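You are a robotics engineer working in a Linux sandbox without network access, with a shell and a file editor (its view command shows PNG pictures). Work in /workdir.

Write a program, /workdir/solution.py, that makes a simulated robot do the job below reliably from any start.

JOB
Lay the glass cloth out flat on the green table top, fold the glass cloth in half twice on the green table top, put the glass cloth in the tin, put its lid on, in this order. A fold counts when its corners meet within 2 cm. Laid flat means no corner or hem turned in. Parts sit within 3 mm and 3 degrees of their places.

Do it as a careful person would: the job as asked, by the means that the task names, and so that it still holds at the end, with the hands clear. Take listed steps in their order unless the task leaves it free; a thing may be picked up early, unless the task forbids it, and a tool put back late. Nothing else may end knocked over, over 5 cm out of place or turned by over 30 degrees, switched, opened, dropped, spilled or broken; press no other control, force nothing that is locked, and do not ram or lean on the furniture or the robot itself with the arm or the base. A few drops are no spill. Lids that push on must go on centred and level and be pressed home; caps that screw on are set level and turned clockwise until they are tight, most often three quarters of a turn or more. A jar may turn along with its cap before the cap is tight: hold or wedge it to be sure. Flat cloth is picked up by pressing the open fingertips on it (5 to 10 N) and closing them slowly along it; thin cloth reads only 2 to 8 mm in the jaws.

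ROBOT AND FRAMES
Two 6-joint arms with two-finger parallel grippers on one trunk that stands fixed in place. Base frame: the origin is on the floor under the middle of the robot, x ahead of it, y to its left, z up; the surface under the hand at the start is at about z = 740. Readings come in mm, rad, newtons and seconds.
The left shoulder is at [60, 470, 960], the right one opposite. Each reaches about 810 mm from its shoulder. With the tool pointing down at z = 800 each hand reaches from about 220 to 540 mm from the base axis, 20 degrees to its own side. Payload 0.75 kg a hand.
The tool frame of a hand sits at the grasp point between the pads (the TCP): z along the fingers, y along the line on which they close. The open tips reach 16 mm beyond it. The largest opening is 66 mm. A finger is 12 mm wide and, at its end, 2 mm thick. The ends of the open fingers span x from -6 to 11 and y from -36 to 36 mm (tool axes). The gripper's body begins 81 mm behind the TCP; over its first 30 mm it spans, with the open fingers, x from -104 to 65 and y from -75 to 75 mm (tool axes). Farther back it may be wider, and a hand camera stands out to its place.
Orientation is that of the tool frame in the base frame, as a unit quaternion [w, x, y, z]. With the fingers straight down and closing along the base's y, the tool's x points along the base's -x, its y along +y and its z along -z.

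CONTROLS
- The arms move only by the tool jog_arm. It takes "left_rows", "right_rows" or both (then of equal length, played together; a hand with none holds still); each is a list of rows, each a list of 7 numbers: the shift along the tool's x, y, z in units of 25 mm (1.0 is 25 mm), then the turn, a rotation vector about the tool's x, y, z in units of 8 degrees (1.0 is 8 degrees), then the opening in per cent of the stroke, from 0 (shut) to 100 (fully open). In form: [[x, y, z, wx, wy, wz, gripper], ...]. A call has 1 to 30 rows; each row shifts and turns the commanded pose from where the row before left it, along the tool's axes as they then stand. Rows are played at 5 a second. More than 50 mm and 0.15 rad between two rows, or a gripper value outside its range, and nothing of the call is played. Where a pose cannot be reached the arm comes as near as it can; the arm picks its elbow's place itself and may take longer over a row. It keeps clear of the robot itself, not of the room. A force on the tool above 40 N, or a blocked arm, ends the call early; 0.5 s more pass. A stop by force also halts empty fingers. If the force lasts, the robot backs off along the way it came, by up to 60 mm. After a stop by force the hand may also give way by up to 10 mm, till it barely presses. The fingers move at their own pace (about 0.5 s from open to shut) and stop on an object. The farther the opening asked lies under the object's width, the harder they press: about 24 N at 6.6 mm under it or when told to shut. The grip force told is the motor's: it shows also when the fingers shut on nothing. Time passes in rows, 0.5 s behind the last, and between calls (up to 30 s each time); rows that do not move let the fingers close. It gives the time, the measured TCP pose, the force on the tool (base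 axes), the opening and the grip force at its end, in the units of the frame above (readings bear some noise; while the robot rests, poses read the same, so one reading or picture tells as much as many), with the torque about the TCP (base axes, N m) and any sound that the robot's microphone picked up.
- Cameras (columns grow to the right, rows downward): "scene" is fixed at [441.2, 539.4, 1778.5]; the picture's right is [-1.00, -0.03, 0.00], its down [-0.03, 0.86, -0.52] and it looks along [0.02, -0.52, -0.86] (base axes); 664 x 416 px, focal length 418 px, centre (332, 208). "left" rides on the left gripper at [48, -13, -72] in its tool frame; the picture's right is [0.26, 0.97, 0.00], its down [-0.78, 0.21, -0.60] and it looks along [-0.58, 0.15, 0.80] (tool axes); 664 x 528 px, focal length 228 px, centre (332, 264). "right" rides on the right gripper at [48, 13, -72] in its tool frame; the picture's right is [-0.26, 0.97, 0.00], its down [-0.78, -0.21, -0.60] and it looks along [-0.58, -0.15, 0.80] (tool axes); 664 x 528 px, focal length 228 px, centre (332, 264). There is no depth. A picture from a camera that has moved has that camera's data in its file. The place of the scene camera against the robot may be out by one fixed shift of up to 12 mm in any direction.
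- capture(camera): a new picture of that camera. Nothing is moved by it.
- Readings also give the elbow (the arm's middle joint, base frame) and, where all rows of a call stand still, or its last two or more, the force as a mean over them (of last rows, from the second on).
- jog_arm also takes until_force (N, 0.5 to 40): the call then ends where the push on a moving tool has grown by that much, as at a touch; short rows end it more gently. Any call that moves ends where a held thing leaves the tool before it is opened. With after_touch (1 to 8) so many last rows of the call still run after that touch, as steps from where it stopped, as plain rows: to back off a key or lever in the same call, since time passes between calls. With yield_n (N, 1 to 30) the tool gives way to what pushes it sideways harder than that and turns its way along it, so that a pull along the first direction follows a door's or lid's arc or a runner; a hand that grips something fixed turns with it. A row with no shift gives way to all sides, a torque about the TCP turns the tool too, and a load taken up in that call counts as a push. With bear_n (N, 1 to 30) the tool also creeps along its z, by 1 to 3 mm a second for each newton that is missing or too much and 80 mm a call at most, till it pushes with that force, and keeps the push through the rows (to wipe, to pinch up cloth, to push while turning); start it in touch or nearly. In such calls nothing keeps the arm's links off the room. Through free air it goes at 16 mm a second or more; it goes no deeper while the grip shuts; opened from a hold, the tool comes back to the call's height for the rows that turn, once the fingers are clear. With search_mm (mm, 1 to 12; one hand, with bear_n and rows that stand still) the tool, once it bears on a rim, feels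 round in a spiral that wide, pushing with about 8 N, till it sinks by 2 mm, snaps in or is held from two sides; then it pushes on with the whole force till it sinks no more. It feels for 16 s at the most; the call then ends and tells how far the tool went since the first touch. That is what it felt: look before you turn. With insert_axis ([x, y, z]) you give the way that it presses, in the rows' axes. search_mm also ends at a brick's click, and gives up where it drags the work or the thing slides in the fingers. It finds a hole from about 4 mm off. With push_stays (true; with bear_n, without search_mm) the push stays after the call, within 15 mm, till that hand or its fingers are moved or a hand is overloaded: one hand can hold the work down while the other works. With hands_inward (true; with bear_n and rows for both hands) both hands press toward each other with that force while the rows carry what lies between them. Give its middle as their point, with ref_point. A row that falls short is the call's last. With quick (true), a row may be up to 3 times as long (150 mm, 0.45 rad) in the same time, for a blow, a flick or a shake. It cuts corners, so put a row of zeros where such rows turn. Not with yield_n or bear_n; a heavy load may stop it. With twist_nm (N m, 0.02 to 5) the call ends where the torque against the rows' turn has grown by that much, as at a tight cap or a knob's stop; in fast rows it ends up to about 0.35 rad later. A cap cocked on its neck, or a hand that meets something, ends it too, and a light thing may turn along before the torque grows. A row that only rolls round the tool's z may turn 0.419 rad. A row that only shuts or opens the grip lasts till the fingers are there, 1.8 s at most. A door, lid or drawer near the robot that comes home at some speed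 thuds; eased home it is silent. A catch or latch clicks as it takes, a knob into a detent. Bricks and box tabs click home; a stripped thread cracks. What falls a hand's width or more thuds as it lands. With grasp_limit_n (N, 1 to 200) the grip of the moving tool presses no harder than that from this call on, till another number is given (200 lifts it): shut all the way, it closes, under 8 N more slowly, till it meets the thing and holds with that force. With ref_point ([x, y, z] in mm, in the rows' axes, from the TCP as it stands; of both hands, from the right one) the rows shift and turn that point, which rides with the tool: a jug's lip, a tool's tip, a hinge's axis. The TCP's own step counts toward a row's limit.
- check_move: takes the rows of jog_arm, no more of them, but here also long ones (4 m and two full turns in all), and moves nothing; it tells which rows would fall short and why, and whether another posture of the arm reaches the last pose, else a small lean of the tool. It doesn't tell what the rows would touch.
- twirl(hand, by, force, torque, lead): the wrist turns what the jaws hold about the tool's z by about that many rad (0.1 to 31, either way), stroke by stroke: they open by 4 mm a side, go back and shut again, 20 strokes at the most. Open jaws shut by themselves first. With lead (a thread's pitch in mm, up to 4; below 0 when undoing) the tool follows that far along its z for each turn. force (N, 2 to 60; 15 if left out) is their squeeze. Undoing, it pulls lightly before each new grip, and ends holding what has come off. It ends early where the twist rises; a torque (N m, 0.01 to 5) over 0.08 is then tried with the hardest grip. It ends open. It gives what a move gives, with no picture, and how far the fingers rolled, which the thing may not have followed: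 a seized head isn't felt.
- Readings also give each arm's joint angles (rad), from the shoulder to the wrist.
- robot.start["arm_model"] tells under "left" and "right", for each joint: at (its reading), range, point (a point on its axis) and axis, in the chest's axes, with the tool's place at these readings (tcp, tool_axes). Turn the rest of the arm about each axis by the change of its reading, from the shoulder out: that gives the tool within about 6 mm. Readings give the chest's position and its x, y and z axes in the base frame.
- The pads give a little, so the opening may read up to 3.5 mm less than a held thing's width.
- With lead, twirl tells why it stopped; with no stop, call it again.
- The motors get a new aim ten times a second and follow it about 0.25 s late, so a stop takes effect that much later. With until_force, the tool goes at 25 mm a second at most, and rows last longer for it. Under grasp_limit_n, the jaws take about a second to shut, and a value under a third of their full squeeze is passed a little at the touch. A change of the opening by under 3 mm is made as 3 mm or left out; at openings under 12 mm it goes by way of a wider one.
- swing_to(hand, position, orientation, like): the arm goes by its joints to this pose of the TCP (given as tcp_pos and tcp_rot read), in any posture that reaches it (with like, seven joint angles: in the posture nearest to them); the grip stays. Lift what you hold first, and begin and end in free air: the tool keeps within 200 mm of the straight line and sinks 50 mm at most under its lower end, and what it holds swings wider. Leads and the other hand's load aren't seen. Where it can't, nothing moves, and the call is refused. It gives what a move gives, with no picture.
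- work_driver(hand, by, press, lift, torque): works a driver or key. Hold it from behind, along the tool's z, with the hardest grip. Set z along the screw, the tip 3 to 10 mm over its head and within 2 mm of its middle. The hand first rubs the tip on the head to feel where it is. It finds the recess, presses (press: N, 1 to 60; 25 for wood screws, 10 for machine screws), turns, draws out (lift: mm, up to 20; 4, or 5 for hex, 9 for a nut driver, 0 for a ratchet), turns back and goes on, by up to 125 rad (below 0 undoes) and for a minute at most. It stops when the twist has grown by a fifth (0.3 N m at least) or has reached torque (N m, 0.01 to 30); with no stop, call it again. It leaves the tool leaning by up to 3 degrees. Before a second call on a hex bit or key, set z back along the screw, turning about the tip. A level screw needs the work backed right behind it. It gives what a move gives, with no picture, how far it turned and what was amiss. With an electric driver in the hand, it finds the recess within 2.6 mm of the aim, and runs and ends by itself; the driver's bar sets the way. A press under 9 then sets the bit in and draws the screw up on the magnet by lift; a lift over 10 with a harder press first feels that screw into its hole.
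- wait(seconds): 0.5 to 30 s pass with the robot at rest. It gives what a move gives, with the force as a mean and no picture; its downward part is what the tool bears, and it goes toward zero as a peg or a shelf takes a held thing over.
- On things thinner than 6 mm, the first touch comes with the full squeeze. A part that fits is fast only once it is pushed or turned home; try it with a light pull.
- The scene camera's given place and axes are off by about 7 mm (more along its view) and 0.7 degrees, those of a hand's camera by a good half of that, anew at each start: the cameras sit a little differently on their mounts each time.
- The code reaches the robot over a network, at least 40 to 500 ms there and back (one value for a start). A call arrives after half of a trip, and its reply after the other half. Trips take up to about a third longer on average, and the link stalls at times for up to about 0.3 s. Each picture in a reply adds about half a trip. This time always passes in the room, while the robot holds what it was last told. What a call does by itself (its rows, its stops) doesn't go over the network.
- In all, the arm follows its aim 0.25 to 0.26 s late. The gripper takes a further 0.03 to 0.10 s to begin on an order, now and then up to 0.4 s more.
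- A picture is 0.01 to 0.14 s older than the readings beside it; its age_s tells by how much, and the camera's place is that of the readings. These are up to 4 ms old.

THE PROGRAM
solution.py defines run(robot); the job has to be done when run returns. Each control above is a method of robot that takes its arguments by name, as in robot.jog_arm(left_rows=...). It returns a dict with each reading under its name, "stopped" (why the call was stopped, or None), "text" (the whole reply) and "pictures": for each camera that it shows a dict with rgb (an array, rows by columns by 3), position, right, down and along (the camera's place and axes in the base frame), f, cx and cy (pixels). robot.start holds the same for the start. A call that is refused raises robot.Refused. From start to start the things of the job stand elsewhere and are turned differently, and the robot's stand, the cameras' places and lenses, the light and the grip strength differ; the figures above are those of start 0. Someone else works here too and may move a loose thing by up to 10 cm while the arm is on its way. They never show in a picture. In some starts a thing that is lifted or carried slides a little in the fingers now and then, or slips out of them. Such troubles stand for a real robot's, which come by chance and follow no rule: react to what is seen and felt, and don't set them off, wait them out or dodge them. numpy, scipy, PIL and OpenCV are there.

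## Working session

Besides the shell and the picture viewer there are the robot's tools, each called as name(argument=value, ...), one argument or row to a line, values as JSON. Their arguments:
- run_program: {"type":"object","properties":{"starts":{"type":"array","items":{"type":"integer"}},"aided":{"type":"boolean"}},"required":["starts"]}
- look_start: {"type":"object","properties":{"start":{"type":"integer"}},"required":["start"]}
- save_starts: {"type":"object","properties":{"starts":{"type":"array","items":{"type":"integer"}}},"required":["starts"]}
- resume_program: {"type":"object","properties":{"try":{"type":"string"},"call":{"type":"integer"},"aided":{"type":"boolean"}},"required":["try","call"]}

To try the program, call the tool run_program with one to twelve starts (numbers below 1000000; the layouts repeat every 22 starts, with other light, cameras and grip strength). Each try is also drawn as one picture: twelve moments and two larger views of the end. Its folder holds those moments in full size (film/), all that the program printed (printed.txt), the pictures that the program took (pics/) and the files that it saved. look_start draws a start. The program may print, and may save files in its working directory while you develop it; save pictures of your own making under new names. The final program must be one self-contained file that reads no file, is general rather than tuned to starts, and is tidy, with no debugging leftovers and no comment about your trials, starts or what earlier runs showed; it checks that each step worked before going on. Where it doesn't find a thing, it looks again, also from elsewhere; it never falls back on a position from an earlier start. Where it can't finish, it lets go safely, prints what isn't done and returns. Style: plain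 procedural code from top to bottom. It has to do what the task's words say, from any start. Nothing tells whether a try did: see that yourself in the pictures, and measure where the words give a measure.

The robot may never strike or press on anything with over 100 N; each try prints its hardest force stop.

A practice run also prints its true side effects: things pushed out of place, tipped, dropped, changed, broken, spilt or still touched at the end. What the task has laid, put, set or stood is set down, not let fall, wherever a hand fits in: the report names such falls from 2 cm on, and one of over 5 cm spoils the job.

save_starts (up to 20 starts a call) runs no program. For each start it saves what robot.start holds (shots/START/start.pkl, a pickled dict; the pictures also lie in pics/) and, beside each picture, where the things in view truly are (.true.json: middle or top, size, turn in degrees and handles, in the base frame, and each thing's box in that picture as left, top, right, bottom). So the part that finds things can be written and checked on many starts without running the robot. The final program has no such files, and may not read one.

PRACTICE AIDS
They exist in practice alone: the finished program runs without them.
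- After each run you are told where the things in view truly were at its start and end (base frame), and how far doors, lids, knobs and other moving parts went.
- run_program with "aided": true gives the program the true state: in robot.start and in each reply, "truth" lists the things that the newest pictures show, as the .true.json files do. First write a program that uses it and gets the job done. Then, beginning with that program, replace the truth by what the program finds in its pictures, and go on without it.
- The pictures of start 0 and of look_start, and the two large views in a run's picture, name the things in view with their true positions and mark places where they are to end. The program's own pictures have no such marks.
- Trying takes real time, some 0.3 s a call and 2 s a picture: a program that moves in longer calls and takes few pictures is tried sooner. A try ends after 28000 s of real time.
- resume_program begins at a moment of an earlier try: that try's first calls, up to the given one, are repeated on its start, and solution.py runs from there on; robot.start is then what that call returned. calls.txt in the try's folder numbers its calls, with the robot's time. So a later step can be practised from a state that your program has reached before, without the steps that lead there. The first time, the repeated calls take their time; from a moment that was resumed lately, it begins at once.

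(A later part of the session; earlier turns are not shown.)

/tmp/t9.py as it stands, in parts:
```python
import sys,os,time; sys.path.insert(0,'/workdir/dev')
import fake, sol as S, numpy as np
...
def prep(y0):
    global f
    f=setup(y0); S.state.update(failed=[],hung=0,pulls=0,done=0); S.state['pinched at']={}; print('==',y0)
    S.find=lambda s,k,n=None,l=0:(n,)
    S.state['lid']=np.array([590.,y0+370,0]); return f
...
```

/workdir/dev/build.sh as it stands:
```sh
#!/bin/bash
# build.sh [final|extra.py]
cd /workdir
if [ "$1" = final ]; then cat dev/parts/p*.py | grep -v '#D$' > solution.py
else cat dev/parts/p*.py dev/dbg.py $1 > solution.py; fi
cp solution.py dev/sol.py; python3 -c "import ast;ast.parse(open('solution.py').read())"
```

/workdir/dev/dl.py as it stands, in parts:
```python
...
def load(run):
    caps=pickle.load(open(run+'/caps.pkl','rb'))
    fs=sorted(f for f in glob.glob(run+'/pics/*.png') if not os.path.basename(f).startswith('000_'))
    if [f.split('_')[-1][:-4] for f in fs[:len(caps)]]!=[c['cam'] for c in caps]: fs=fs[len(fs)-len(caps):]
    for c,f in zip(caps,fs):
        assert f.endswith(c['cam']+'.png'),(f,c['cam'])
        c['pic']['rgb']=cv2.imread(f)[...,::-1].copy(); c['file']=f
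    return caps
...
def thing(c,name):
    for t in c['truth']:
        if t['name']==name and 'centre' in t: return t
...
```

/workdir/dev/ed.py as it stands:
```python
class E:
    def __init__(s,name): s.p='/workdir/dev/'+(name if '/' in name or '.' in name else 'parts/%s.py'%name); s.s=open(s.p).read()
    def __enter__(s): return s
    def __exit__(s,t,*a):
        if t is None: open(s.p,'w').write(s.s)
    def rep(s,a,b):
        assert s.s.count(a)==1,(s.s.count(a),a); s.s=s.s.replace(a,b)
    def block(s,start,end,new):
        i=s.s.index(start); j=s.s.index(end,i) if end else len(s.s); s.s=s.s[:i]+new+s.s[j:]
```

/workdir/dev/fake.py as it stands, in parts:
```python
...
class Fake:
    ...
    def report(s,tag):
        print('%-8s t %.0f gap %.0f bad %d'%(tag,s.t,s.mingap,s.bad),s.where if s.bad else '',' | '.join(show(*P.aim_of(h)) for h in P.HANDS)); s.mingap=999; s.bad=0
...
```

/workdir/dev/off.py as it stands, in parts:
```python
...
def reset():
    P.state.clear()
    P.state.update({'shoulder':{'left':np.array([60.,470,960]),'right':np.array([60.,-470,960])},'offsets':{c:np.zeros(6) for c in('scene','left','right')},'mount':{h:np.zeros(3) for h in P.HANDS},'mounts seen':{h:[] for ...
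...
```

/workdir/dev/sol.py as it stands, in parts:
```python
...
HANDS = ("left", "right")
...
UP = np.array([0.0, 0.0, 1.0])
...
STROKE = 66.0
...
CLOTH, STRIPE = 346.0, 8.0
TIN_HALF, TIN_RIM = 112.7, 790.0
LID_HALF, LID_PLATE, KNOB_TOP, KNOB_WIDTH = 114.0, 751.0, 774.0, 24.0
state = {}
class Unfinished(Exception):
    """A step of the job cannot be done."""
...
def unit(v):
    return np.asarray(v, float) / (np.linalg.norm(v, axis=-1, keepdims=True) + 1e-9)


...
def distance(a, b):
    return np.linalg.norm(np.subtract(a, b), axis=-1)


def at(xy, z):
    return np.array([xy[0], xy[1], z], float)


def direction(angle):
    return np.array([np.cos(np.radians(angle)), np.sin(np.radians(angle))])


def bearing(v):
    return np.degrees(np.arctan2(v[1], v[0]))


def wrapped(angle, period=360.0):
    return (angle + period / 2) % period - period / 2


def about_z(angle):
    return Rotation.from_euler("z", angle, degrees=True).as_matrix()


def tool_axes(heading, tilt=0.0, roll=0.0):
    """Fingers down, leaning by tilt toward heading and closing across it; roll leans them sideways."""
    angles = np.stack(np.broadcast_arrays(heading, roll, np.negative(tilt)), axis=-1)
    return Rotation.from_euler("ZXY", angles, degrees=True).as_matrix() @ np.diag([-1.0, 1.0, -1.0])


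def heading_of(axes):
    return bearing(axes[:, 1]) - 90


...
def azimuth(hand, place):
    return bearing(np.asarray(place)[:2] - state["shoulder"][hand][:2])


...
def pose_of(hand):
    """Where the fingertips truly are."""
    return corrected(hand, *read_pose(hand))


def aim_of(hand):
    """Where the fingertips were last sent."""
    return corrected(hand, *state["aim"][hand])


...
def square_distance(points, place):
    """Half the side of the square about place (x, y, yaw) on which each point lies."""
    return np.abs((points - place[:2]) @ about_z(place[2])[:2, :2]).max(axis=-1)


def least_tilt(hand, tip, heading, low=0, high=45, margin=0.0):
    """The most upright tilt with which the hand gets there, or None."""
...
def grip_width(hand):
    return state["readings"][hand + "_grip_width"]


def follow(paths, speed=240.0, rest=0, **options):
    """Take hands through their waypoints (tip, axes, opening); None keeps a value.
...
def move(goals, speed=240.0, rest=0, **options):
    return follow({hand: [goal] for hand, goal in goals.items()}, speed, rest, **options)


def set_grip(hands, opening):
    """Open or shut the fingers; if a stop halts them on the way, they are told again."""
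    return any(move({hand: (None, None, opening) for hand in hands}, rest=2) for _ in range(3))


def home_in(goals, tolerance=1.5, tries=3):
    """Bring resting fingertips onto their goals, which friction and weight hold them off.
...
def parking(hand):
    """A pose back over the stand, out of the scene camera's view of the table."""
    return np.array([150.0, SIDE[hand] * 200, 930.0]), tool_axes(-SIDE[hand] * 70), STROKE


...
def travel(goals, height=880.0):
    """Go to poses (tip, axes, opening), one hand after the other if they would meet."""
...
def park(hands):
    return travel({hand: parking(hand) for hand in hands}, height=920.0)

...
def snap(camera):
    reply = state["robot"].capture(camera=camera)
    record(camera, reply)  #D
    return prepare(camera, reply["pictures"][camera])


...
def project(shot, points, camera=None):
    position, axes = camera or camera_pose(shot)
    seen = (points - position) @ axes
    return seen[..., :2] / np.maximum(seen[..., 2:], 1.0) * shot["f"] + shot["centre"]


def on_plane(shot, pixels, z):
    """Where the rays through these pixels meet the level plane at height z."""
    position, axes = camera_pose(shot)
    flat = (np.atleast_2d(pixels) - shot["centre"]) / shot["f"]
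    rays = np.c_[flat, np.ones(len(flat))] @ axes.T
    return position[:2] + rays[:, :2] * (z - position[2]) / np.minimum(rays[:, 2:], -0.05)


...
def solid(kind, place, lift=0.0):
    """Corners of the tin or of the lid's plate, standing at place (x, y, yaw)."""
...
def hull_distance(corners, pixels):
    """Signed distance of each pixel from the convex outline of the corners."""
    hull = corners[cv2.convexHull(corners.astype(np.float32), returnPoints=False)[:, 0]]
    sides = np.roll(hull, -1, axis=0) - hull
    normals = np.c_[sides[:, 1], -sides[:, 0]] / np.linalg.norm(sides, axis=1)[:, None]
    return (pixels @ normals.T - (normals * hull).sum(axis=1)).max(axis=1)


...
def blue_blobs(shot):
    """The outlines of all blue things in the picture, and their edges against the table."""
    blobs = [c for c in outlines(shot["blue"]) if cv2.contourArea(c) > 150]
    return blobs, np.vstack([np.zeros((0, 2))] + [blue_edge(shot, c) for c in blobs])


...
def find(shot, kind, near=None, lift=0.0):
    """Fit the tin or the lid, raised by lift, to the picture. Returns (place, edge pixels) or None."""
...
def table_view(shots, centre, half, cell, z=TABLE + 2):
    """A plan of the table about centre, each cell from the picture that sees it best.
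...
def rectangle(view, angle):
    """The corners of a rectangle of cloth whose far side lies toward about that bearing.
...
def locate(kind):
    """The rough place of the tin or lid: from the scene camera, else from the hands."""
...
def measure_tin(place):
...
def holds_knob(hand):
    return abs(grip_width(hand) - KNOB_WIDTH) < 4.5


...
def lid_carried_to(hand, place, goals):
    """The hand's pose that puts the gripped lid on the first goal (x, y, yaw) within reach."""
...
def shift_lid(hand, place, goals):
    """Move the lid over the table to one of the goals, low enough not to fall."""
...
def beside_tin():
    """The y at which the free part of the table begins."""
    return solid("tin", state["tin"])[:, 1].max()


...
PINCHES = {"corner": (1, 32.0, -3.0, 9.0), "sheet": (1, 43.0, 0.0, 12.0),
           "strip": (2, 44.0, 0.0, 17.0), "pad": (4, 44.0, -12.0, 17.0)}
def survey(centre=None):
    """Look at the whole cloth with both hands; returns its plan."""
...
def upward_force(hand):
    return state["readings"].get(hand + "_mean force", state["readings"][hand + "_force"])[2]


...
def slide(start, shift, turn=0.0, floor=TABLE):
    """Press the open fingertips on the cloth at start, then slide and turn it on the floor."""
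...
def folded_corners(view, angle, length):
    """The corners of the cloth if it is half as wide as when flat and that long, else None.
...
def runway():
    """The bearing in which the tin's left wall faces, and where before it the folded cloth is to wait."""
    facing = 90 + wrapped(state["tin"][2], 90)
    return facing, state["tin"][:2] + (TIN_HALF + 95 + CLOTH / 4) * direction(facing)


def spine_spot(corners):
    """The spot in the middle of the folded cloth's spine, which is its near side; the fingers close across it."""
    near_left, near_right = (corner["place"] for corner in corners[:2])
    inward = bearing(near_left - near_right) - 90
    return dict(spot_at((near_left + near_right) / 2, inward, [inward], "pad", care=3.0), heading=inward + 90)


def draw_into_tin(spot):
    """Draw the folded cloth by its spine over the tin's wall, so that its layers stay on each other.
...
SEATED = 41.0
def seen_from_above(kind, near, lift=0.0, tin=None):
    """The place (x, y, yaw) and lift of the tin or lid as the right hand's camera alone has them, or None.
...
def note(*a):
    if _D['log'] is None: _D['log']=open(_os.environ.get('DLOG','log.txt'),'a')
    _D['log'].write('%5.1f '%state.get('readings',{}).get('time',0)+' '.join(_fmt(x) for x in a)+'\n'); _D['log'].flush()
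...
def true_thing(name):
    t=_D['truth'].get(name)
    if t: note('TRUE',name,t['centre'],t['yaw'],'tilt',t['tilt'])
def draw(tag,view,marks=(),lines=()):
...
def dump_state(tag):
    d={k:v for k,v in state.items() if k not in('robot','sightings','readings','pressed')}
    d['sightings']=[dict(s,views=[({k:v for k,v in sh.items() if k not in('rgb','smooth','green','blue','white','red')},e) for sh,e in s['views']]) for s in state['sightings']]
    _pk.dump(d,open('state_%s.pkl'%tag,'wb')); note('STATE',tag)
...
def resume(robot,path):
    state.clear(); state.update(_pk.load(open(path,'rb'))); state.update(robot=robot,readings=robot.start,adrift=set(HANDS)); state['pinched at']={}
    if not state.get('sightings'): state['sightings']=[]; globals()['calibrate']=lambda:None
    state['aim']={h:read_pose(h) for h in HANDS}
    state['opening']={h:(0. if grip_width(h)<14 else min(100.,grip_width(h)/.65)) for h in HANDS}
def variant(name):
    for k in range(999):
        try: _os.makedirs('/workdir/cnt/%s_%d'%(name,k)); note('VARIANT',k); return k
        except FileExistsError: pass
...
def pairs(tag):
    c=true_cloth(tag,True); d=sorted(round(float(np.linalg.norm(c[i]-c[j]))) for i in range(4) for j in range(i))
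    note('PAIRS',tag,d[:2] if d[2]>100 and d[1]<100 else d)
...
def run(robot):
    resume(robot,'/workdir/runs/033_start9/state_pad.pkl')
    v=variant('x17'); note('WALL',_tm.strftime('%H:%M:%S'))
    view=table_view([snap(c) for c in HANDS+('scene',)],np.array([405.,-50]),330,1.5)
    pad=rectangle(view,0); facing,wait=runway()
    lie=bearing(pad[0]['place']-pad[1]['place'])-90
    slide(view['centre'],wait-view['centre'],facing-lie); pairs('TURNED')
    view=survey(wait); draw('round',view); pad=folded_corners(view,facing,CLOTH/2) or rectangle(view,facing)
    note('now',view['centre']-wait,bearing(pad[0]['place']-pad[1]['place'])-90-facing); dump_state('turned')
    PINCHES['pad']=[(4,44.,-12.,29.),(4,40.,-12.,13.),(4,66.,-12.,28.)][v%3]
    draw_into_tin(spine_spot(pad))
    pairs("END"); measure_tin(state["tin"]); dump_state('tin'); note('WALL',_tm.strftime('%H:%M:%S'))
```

```bash
cd /workdir; PYTHONPATH=dev python3 - <<'E'
from ed import E
with E('p4') as e:
    e.block('def take_knob(','def lid_carried_to(','''def knob_axes(hand, place):
    """The tool axes with which a hand takes the knob of a lid at that place."""
    heading = azimuth(hand, place)
    tilt = least_tilt(hand, at(place, KNOB_TOP), heading, margin=12)
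    if tilt is None:
        raise Unfinished("the lid is out of reach")
    return tool_axes(heading, tilt)


def find_knob(shot, near, lift):
    """Where the knob stands, a hole in the blue of a lid raised by lift, or None."""
    blobs, nesting = cv2.findContours(shot["blue"].astype(np.uint8), cv2.RETR_CCOMP, cv2.CHAIN_APPROX_NONE)
    for blob, (*_, parent) in zip(blobs, nesting[0] if blobs else ()):
        rim = on_plane(shot, blob[:, 0] + 0.5, (LID_PLATE + KNOB_TOP) / 2 + lift + 2)
        middle, size, _ = cv2.minAreaRect(rim.astype(np.float32))
        if parent >= 0 and 20 < min(size) < 33 and max(size) < 55 and distance(middle, near[:2]) < 90:
            return np.array(middle)
    return None


def take_knob(hand, place, lift=0.0):
    """Grip the lid, which lies lift over the table, by its knob. Returns where it lay."""
    for _ in range(5):
        axes, top = knob_axes(hand, place), KNOB_TOP + lift
        travel({hand: (at(place, top + 75), axes, STROKE)})
        shot = snap(hand)
        found, knob = find(shot, "lid", place, lift), find_knob(shot, place, lift)
        true_thing("tin lid"); note("knob at", knob)  #D
        if not found and knob is None:
            place = locate("lid")
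            continue
        seen = found[0] if found else place
        if knob is not None and distance(knob, seen[:2]) > 5:
            seen = np.r_[knob, seen[2]]
        place, moved = seen, distance(seen[:2], place[:2])
        if moved > 25:
            continue
        tip = at(place, top - 7) + 8 * axes[:, 2]
        come_down(hand, tip, axes, tolerance=2.5)
        set_grip([hand], 0)
        if holds_knob(hand):
            return place
        set_grip([hand], STROKE)
        move({hand: (tip + 90 * UP, axes, STROKE)})
    raise Unfinished("the lid's knob cannot be gripped")


''')
with E('p1') as e:
    e.block('def home_in(','def parking(','''def come_down(hand, tip, axes, tolerance):
    """Lower a hand onto a pose in free air, which friction and weight hold it off.

    Each descent comes the same way and allows for what the last one missed by.
    """
    aim, aside = tip + 5 * UP, at(8 * direction(azimuth(hand, tip) + 90), 0)
    for _ in range(5):
        follow({hand: [(aim + aside + 30 * UP, axes, None), (aim + 14 * UP, None, None), (aim, None, None)]},
               speed=80, rest=2)
        miss = tip - pose_of(hand)[0]
        note("came down", miss)  #D
        if np.linalg.norm(miss * [1, 1, 0.5]) < tolerance:
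            return
        aim = aim + np.clip(miss, -12, 12)


''')
with E('p7') as e:
    e.block('def seen_from_above(',None,'''def seen_from_above(kind, near, lift=0.0, tin=None):
    """The place (x, y, yaw) and lift of the tin or lid as the right hand's camera alone has them, or None.

    A tin (place, lift) under the lid may show beside it.
    """
    shot = snap("right")
    edge = blue_blobs(shot)[1]
    edge = edge[square_distance(on_plane(shot, edge, lift + (TIN_RIM if kind == "tin" else LID_PLATE)), near) < 135]
    true_thing("tin"); true_thing("tin lid")  #D
    if len(edge) < 100:
        return None
    off_tin = hull_distance(project(shot, solid("tin", *tin)), edge) if tin else np.inf

    def misfits(values):
        off = hull_distance(project(shot, solid(kind, values, values[3])), edge)
        return np.r_[np.minimum(off, off_tin), (values[3] - lift) / 2]

    fit = least_squares(misfits, np.r_[near, lift], loss="soft_l1", f_scale=0.5)
    note("above", kind, fit.x, np.percentile(np.abs(fit.fun), [50, 75, 90]), len(edge))  #D
    return (fit.x[:3], fit.x[3]) if np.percentile(np.abs(fit.fun), 75) < 1.5 else None


def meeting_place():
    """Where the lid lies within reach of both hands."""
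    return np.array([345.0, max(0.0, beside_tin() + LID_HALF + 22), 0.0])


def put_lid_back():
    """Take the lid that the right hand holds off the tin and set it down on the table."""
    high = KNOB_TOP + SEATED + 22
    follow({"right": [(at(aim_of("right")[0], high), None, None), (at(meeting_place(), high), None, None),
                      (at(meeting_place(), KNOB_TOP - 16), None, None)]}, speed=100)
    let_go_of_knob()


def let_go_of_knob():
    set_grip(["right"], 50)
    move({"right": (aim_of("right")[0] + 80 * UP, None, STROKE)}, speed=150)


def hand_lid_over():
    """Put the lid on the table where the right hand gets at it. Returns its place."""
    for _ in range(5):
        park(HANDS)
        lid = locate("lid")
        if distance(lid[:2], state["tin"][:2]) < 190:
            take_knob("right", state["tin"], SEATED + 5)
            put_lid_back()
        elif distance(lid[:2], meeting_place()[:2]) > 40 and lid[1] > meeting_place()[1] - 40:
            shift_lid("left", lid, [meeting_place()])
        else:
            return lid
    raise Unfinished("the lid cannot be brought to the tin")


def set_lid_on(lid, tin):
    """Carry the lid low to the tin and lower it in. If it does not sink in, it goes back on the table.

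    Returns whether it lies on the tin.
    """
    lid = take_knob("right", lid)
    lid = (seen_from_above("lid", lid) or [lid])[0]
    start, turn = pose_of("right")[0], about_z(wrapped(tin[2] - lid[2], 90))
    tip, axes = at(tin, SEATED) + turn @ (start - at(lid, 0)), turn @ aim_of("right")[1]
    gap = square_distance(solid("lid", lid)[:, :2], tin).min() - TIN_HALF - 35
    beside = start + max(gap, 0) * at(unit(tin[:2] - lid[:2]), 0)
    follow({"right": [(start + 30 * UP, None, None), (beside + 30 * UP, None, None)]}, speed=150)
    if holds_knob("right"):
        follow({"right": [(at(beside, tip[2] + 40), None, None), (tip + 40 * UP, axes, None)]}, speed=150)
        come_down("right", tip + 19 * UP, axes, tolerance=1.5)
        free = upward_force("right")
        move({"right": (aim_of("right")[0] - 17 * UP, None, None)}, speed=40, rest=3)
        note("lowered", pose_of("right")[0] - tip, upward_force("right") - free)  #D
        if holds_knob("right") and pose_of("right")[0][2] > tip[2] + 5 and upward_force("right") > free + 4:
            put_lid_back()
            return False
    seated = holds_knob("right")
    let_go_of_knob()
    return seated


def nudge_lid(lid, shift):
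    """Shift the lid on the tin by closing the fingers round where its knob should be."""
    heading = azimuth("right", lid) + wrapped(bearing(shift) + 90 - azimuth("right", lid), 180)
    axes, z = tool_axes(heading), KNOB_TOP + SEATED - 13
    travel({"right": (at(lid, z + 75), axes, STROKE)})
    come_down("right", at(lid, z), axes, tolerance=6.0)
    lid = (seen_from_above("lid", lid, SEATED) or [lid])[0]
    come_down("right", at(lid[:2] + shift, z), axes, tolerance=1.0)
    set_grip(["right"], KNOB_WIDTH + 14)
    set_grip(["right"], KNOB_WIDTH - 2)
    seen_from_above("lid", lid, SEATED); note("nudged", lid, shift, pose_of("right")[0], grip_width("right"))  #D
    let_go_of_knob()


def put_lid_on():
    """Put the lid on the tin and nudge it until, seen from one and the same place, it lies where the tin stands."""
    def look(kind, *where):
        follow({"right": [(lookout + [0, 20, -40], about_z(6) @ axes, STROKE), (lookout, axes, None)]}, rest=2)
        return seen_from_above(kind, *where)

    for _ in range(4):
        lid = hand_lid_over()
        measure_tin(state["tin"])
        axes = tool_axes(heading_of(knob_axes("right", lid)))
        lookout = at(state["tin"], TIN_RIM + 190)
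        tin, rim = look("tin", state["tin"]) or (None, None)
        if tin is None or not set_lid_on(lid, tin):
            continue
        for tolerance in (1.2, 1.3, 1.6, 1.9, 2.2, 2.5):
            lid, lift = look("lid", tin, rim + SEATED, (tin, rim)) or (None, None)
            note("LID", lid is not None and (lid - tin, lift - rim))  #D
            if lid is None or distance(lid[:2], tin[:2]) > 14 or abs(lid[2] - tin[2]) > 2.3 or lift - rim > SEATED + 4:
                break
            if distance(lid[:2], tin[:2]) < tolerance:
                return
            nudge_lid(lid, tin[:2] - lid[:2])
    raise Unfinished("the lid does not sit square on the tin")

''')
E
grep -n home_in dev/parts/*.py
cat > dev/x17.py <<'E'
def run(robot):
    resume(robot,'/workdir/runs/033_start9/state_pad.pkl')
    v=variant('x17'); note('WALL',_tm.strftime('%H:%M:%S'))
    view=table_view([snap(c) for c in HANDS+('scene',)],np.array([405.,-50]),330,1.5)
    pad=rectangle(view,0); facing,wait=runway()
    lie=bearing(pad[0]['place']-pad[1]['place'])-90
    slide(view['centre'],wait-view['centre'],facing-lie); pairs('TURNED')
    view=survey(wait); draw('round',view); pad=folded_corners(view,facing,CLOTH/2) or rectangle(view,facing)
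    note('now',view['centre']-wait,bearing(pad[0]['place']-pad[1]['place'])-90-facing); dump_state('turned')
    PINCHES['pad']=[(4,44.,-12.,29.),(4,44.,-12.,29.),(4,66.,-12.,28.),(4,40.,-12.,13.)][v%4]
    draw_into_tin(spine_spot(pad))
    pairs("END"); measure_tin(state["tin"]); dump_state('tin'); note('WALL',_tm.strftime('%H:%M:%S'))
    if v==1:
        put_lid_on(); park(HANDS); pairs("FINAL"); true_thing("tin"); true_thing("tin lid"); note('WALL',_tm.strftime('%H:%M:%S'))
E
dev/build.sh dev/x17.py
cat > /tmp/k.py <<'E'
import sys; sys.path.insert(0,'/workdir/dev')
from off import *
reset()
for run in ('034_start9','029_start5','029_start16','029_start2'):
  for c in dl.load('/workdir/runs/'+run):
    t=dl.thing(c,'tin lid') if c['truth'] else None
    if c['cam']=='scene' or not t: continue
    s=shot(c,True); tip=P.pose_of(c['cam'])[0]
    if P.distance(tip[:2],t['centre'][:2])>45 or tip[2]<t['centre'][2]+50: continue
    lift=0 if t['centre'][2]<770 else 46
    k=P.find_knob(s,tip,lift); f=P.find(s,'lid',np.r_[tip[:2],0],lift)
    print(run,c['read']['time'],t['centre'],tip,None if k is None else k-t['centre'][:2], f and f[0][:2]-t['centre'][:2])
E
python3 /tmp/k.py
cat > dev/t11.py <<'E'
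import sys; sys.path.insert(0,'/workdir/dev')
from t9 import *
for y0 in (-135,-35,65,165):
    f=prep(y0); mp=S.meeting_place(); L={'p':mp.copy(),'n':0}
    S.locate=lambda k:L['p']; S.find_knob=lambda *a:None; S.holds_knob=lambda h:True; S.upward_force=lambda h:0
    def sfa(kind,near,lift=0,tin=None):
        if kind=='lid' and tin: L['n']+=1; return (near+[[5,0,0],[0,4,0],[3,-3,0],[3,3,0],[0,0,0]][L['n']-1],lift)
        return near,lift
    S.seen_from_above=sfa
    olk=getattr(S,'_olk',S.let_go_of_knob); S._olk=olk
    S.let_go_of_knob=lambda:(f.report('release'),olk())
    S.put_lid_on(); S.take_knob('right',S.state['tin'],46); S.put_lid_back(); f.report('done')
E
cd /tmp; python3 /workdir/dev/t11.py 2>&1 | cut -c1-200 | tail -40
```

```text
034_start9 435.0 [437.0, 253.0, 757.0] [434.1 251.1 843.3] [ 4.  -1.9] [ 0.7 -2. ]
034_start9 447.4 [340.0, -4.0, 757.0] [342.8  11.9 824.2] [ 4.7 -2.1] [ 0.8 -0.3]
034_start9 460.4 [340.0, -4.0, 757.0] [342.2  -5.6 843.5] [ 0.1 -1.1] [-2.5 -2.9]
034_start9 486.6 [402.0, -480.0, 799.0] [ 415.5 -484.7 1068.2] [-4.4 -4.5] [-3.  -3.6]
034_start9 489.2 [402.0, -480.0, 799.0] [ 395.2 -482.8  889.8] [-2.6 -2.3] [-1.7 -4.8]
034_start9 514.0 [411.0, -474.0, 803.0] [ 414.4 -484.1 1068.8] [-4.6 -3.7] [-5.5 -3. ]
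034_start9 516.7 [411.0, -474.0, 803.0] [ 406.3 -479.8  889. ] [-2.  -3.2] [-2.1 -2.3]
034_start9 539.7 [397.0, -472.0, 803.0] [ 414.4 -481.8 1069.6] [-2.4 -5.7] [-2.8  0.4]
034_start9 542.5 [397.0, -472.0, 803.0] [ 394.8 -473.5  885.9] [-0.8 -4.3] [ 0.3 -0.3]
034_start9 565.8 [405.0, -478.0, 807.0] [ 412.9 -483.5 1078. ] [-3.5 -4.3] [-3.5  8.8]
034_start9 569.5 [405.0, -478.0, 807.0] [ 400.9 -469.7  888.5] [-0.  -4.6] [-1.4  9.5]
034_start9 595.5 [414.0, -484.0, 807.0] [ 414.2 -482.6 1072.4] [-3.8 -4.6] [-6.9 19.6]
034_start9 599.2 [414.0, -484.0, 807.0] [ 413.5 -475.8  888.6] [-0.6 -4. ] [-3.3 18.5]
034_start9 626.2 [409.0, -482.0, 804.0] [ 414.4 -483.5 1079.6] [-2.6 -3.2] [-5.6 20.6]
034_start9 629.9 [409.0, -482.0, 804.0] [ 404.  -487.9  888.4] [-0.3 -2.7] [-4.3 20.3]
034_start9 631.9 [409.0, -482.0, 804.0] [ 403.4 -460.2  887.2] [-0.5 -3.9] [-5.2 22. ]
034_start9 643.1 [412.0, -483.0, 804.0] [ 398.8 -459.4  882.5] [-0.5 -4.3] [-4.6 22.4]
034_start9 655.0 [412.0, -485.0, 804.0] [ 403.2 -458.9  883.3] [-0.1 -4.6] [-5.2 24.9]
034_start9 666.4 [412.0, -486.0, 804.0] [ 403.7 -457.1  882.5] [-0.4 -4.6] [-5.1 25.8]
029_start5 6.1 [559.0, 361.0, 757.0] [ 547.4  361.9 1056.5] [-7.5  3.8] [-9.9  5.1]
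029_start5 11.5 [559.0, 361.0, 757.0] [557.2 359.4 851.5] [ 3.3 -0.1] [0.1 0. ]
029_start5 23.1 [588.0, 443.0, 757.0] [581.8 436.4 829.4] [3.3 1.4] [ 0.6 -0.6]
029_start16 7.7 [415.0, 484.0, 757.0] [ 396.3  477.4 1057.2] [ 4.  32.2] [ 2.  34.5]
029_start16 16.6 [415.0, 484.0, 757.0] [416.9 482.  852. ] [0.2 1. ] [-1.9  0.9]
029_start16 31.8 [586.0, 544.0, 757.0] [582.3 535.7 830.1] [-0.9  5.1] [-2.1  2.4]
029_start2 6.7 [443.0, 275.0, 757.0] [ 431.4  272.4 1061.6] [ 7.7 15.7] [ 7.9 17.4]
029_start2 14.7 [443.0, 275.0, 757.0] [445.1 274.8 854.2] [3.6 2.1] [1.3 2.7]
029_start2 26.2 [590.0, 348.0, 757.0] [583.2 346.5 834.4] [4.1 3.8] [1.7 3.4]
== -135
release  t 23 gap 91 bad 0  (150 200 930) hd -70 tl -0 ro 0 | (410 -480 807) hd 59 tl -0 ro 0
release  t 41 gap 471 bad 0  (150 200 930) hd -70 tl -0 ro 0 | (410 -480 802) hd -90 tl -0 ro 0
release  t 60 gap 471 bad 0  (150 200 930) hd -70 tl -0 ro 0 | (410 -480 802) hd 0 tl -0 ro 0
release  t 77 gap 471 bad 0  (150 200 930) hd -70 tl -0 ro 0 | (410 -480 802) hd 45 tl -0 ro 0
release  t 94 gap 471 bad 0  (150 200 930) hd -70 tl -0 ro 0 | (410 -480 802) hd -45 tl -0 ro 0
release  t 115 gap 113 bad 0  (150 200 930) hd -70 tl -0 ro 0 | (345 0 758) hd -2 tl -0 ro 0
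done     t 117 gap 113 bad 0  (150 200 930) hd -70 tl -0 ro 0 | (345 0 838) hd -2 tl -0 ro 0
== -35
release  t 24 gap 91 bad 0  (150 200 930) hd -70 tl -0 ro 0 | (410 -380 802) hd 59 tl -0 ro 0
release  t 39 gap 372 bad 0  (150 200 930) hd -70 tl -0 ro 0 | (410 -380 802) hd 90 tl -0 ro 0
release  t 55 gap 373 bad 0  (150 200 930) hd -70 tl -0 ro 0 | (410 -380 802) hd -0 tl -0 ro 0
release  t 72 gap 387 bad 0  (150 200 930) hd -70 tl -0 ro 0 | (410 -380 802) hd 45 tl -0 ro 0
release  t 89 gap 387 bad 0  (150 200 930) hd -70 tl -0 ro 0 | (410 -380 802) hd -45 tl -0 ro 0
release  t 108 gap 113 bad 0  (150 200 930) hd -70 tl -0 ro 0 | (345 0 758) hd 14 tl -0 ro 0
done     t 110 gap 113 bad 0  (150 200 930) hd -70 tl -0 ro 0 | (345 0 838) hd 14 tl -0 ro 0
== 65
release  t 20 gap 91 bad 0  (150 200 930) hd -70 tl -0 ro 0 | (410 -280 807) hd 59 tl -0 ro 0
release  t 36 gap 292 bad 0  (150 200 930) hd -70 tl -0 ro 0 | (410 -280 802) hd 90 tl -0 ro 0
release  t 52 gap 291 bad 0  (150 200 930) hd -70 tl -0 ro 0 | (410 -280 802) hd -0 tl -0 ro 0
release  t 68 gap 311 bad 0  (150 200 930) hd -70 tl -0 ro 0 | (410 -280 802) hd 45 tl -0 ro 0
release  t 86 gap 311 bad 0  (150 200 930) hd -70 tl -0 ro 0 | (410 -280 802) hd -45 tl -0 ro 0
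release  t 103 gap 112 bad 0  (150 200 930) hd -70 tl -0 ro 0 | (345 0 758) hd 28 tl -0 ro 0
done     t 106 gap 112 bad 0  (150 200 930) hd -70 tl -0 ro 0 | (345 0 838) hd 28 tl -0 ro 0
== 165
release  t 20 gap 68 bad 0  (150 200 930) hd -70 tl -0 ro 0 | (411 -179 807) hd 62 tl 12 ro -0
release  t 35 gap 225 bad 0  (150 200 930) hd -70 tl -0 ro 0 | (410 -180 802) hd 90 tl -0 ro 0
release  t 52 gap 222 bad 0  (150 200 930) hd -70 tl -0 ro 0 | (410 -180 802) hd -0 tl -0 ro 0
release  t 68 gap 233 bad 0  (150 200 930) hd -70 tl -0 ro 0 | (410 -180 802) hd 45 tl -0 ro 0
release  t 86 gap 234 bad 0  (150 200 930) hd -70 tl -0 ro 0 | (410 -180 802) hd -45 tl -0 ro 0
release  t 102 gap 77 bad 6 ('right', array([345. ,  68.7, 758. ]), np.False_) (150 200 930) hd -70 tl -0 ro 0 | (345 69 758) hd 40 tl -0 ro 0
done     t 105 gap 77 bad 6 ('right', array([345. ,  68.7, 838. ]), np.False_) (150 200 930) hd -70 tl -0 ro 0 | (345 69 838) hd 40 tl -0 ro 0
```

```bash
cd /workdir; PYTHONPATH=dev python3 - <<'E'
from ed import E
with E('p4') as e:
    e.rep('''def take_knob(hand, place, lift=0.0):
    """Grip the lid, which lies lift over the table, by its knob. Returns where it lay."""''','''def take_knob(hand, place, lift=0.0, goal=None):
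    """Grip the lid, which lies lift over the table, by its knob, in the posture for a goal. Returns where it lay."""''')
    e.rep('axes, top = knob_axes(hand, place), KNOB_TOP + lift','axes, top = knob_axes(hand, place if goal is None else goal), KNOB_TOP + lift')
    e.rep('distance(knob, seen[:2]) > 5','distance(knob, seen[:2]) > 8')
with E('p7') as e:
    e.rep('take_knob("right", state["tin"], SEATED + 5)','take_knob("right", state["tin"], SEATED + 5, meeting_place())')
E
dev/build.sh dev/x17.py
```

```text
(no output)
```

resume_program(
  try="033_start9",
  call=216,
  aided=true,
)

```text
start 9: the program ran to its end; ended at 494 s after 96 calls; force stops 0; side effects: none; picture: runs/038_start9/film.png
truly, at the start (base frame, mm): glass cloth middle [476.0, -150.0, 759.0], its own corners [[386.0, -132.0, 741.0], [399.0, -252.0, 741.0], [546.0, -132.0, 741.0], [444.0, -41.0, 741.0]], 24% lying open; green table top top [570.0, -135.0, 740.0], turned 90.0 degrees; tin top [410.0, -480.0, 744.0], turned -90.0 degrees; tin lid middle [408.0, 161.0, 757.0], turned -57.0 degrees; tin middle [410.0, -480.0, 765.0], turned -90.0 degrees
truly, at the end (base frame, mm): green table top top [570.0, -135.0, 740.0], turned 90.0 degrees; tin lid middle [409.0, -480.0, 799.0], turned -90.0 degrees; tube sleeve middle [363.0, 429.0, 775.0], turned -90.0 degrees; tube sleeve middle [411.0, 429.0, 775.0], turned -90.0 degrees; tube sleeve middle [363.0, 475.0, 775.0], turned -90.0 degrees; tube sleeve middle [411.0, 475.0, 775.0], turned -90.0 degrees; blue sample tube middle [459.0, 429.0, 785.0], turned -90.0 degrees; tube sleeve middle [363.0, 521.0, 775.0], turned -90.0 degrees; tin middle [410.0, -480.0, 765.0], turned -90.0 degrees; centrifuge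 tube rack middle [435.0, 475.0, 755.0], turned -90.0 degrees; red sample tube middle [459.0, 475.0, 785.0], turned -90.0 degrees; tube sleeve middle [411.0, 521.0, 775.0], turned -90.0 degrees; yellow sample tube middle [507.0, 429.0, 785.0], turned -90.0 degrees
```

```bash
cd /workdir; for r in 038; do grep -v '^ *[0-9.]*   \.' runs/${r}_start9/log.txt | grep -v 'find' | cut -c1-150; done; cat runs/038_start9/printed.txt
```

```text
325.4 VARIANT 1
325.4 WALL 02:21:19
339.9 pressed right=([-0.76 -2.70 4.8] 14.0)
345.4 TRUE TURNED open 0.25 top 769.0 ((465 -97 743) (462 -104 742) (474 -111 741) (472 -99 752))
345.4 PAIRS TURNED (8 12 14 15 16 17)
348.9 TRUE survey open 0.25 top 769.0 ((465 -97 743) (462 -104 742) (474 -111 741) (472 -99 752))
348.9 folded? ([186.4 179.6 185.2 168.4] [8.5 5.3 10.8 9.6] [3.0 1.71 1.68 2.00])
348.9 now [-14.2 2.25] -2.27
348.9 STATE turned
357.6 corner right [389.5 -273.2] ()
361.9 landing right=[-1.70 0.18 16.8]
364.1 pressed right=([-0.68 2.39 2.95] 18.3)
367.7 LOST stopped in row 5 (right hand): the held thing left the tool; the commanded pose is now the measured one ((right [398.5 -248.9 760.1] [394.6
372.7 closed right=([4.9 3.4 3.6] 9.8 0.00)
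373.9 TRUE PADTAKEN open 0.23 top 781.0 ((473 -113 745) (471 -118 744) (482 -127 741) (475 -124 754))
373.9 PAIRS PADTAKEN (5 12 14 15 15 17)
377.4 TRUE RIM open 0.20 top 838.0 ((475 -207 746) (474 -212 745) (486 -220 741) (474 -221 755))
377.4 PAIRS RIM (5 13 15 17 18 18)
380.7 TRUE HALF open 0.20 top 838.0 ((486 -309 746) (489 -312 748) (498 -318 745) (481 -319 755))
380.7 PAIRS HALF (5 11 13 14 15 20)
384.3 TRUE INTIN open 0.24 top 793.0 ((479 -387 752) (485 -390 753) (492 -392 746) (474 -404 759))
384.3 PAIRS INTIN (7 10 15 19 19 25)
389.7 TRUE END open 0.25 top 775.0 ((479 -387 752) (484 -390 753) (492 -392 746) (474 -404 759))
389.7 PAIRS END (6 11 15 18 19 25)
393.7 TRUE tin (410.0 -480.0 765.0) -90.0 tilt 0
393.7 STATE tin
393.7 WALL 02:25:20
397.8 knob scene [403.8 -475.0 -0.18] 0.75
397.8 knob scene [436.6 250.7 3.7] 0.24
400.9 TRUE tin lid (437.0 253.0 757.0) -86.0 tilt 0
400.9 knob at [440.9 250.7]
404.1 came down [-3.8 -4.9 0.71]
406.4 came down [1.20 -1.71 -0.48]
416.4 TRUE tin lid (344.0 6.0 757.0) -91.0 tilt 0
419.7 knob scene [403.8 -474.6 -0.21] 0.74
419.7 knob scene [342.8 3.8 89.1] 0.23
423.3 TRUE tin (410.0 -480.0 765.0) -90.0 tilt 0
426.9 TRUE tin (410.0 -480.0 765.0) -90.0 tilt 0
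426.9 TRUE tin lid (344.0 6.0 757.0) -91.0 tilt 0
426.9 above tin [407.2 -482.6 0.40 -0.15] [0.10 0.17 0.25] 576
431.4 TRUE tin lid (344.0 6.0 757.0) -91.0 tilt 0
431.4 knob at [343.7 5.1]
434.7 came down [3.3 1.46 2.61]
437.1 came down [1.81 2.75 3.5]
439.6 came down [-1.29 -4.1 -5.2]
441.9 came down [1.32 1.33 -0.93]
443.7 TRUE tin (410.0 -480.0 765.0) -90.0 tilt 0
443.7 TRUE tin lid (343.0 6.0 757.0) -91.0 tilt 0
443.7 above lid [340.7 4.0 89.4 0.85] [0.35 0.54 0.68] 782
452.2 came down [1.54 -2.31 -0.79]
454.5 came down [0.16 -0.25 0.71]
456.6 lowered [2.46 0.12 5.1] 4.0
461.7 TRUE tin (410.0 -480.0 765.0) -90.0 tilt 0
461.7 TRUE tin lid (411.0 -480.0 803.0) -90.0 tilt 2
461.7 above lid [411.1 -482.3 0.62 44.5] [0.28 0.63 1.11] 590
461.7 LID ([3.9 0.31 0.23] 44.6)
469.6 came down [1.22 -0.23 -3.5]
469.6 TRUE tin (410.0 -480.0 765.0) -90.0 tilt 0
469.6 TRUE tin lid (411.0 -480.0 803.0) -90.0 tilt 2
469.6 above lid [411.9 -488.5 0.91 44.3] [0.19 0.31 0.85] 425
472.6 came down [-0.22 -1.96 -3.0]
474.8 came down [-1.07 -0.12 0.47]
477.1 came down [-0.60 0.71 -0.43]
480.3 TRUE tin (410.0 -480.0 765.0) -90.0 tilt 0
480.3 TRUE tin lid (409.0 -480.0 802.0) -90.0 tilt 1
480.3 above lid [407.1 -486.7 0.55 43.0] [0.10 0.20 0.43] 394
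480.3 nudged [411.9 -488.5 0.91] [-3.9 -0.31] [407.7 -489.2 800.9] 25.0
489.1 TRUE tin (410.0 -480.0 765.0) -90.0 tilt 0
489.1 TRUE tin lid (409.0 -480.0 799.0) -90.0 tilt 0
489.1 above lid [406.8 -482.1 0.55 40.5] [0.07 0.13 0.18] 585
489.1 LID ([-0.38 0.48 0.15] 40.7)
492.8 TRUE FINAL open 0.25 top 775.0 ((479 -387 752) (484 -390 753) (492 -392 746) (474 -404 759))
492.8 PAIRS FINAL (6 11 15 18 19 25)
492.8 TRUE tin (410.0 -480.0 765.0) -90.0 tilt 0
492.8 TRUE tin lid (409.0 -480.0 799.0) -90.0 tilt 0
492.8 WALL 02:27:23
```

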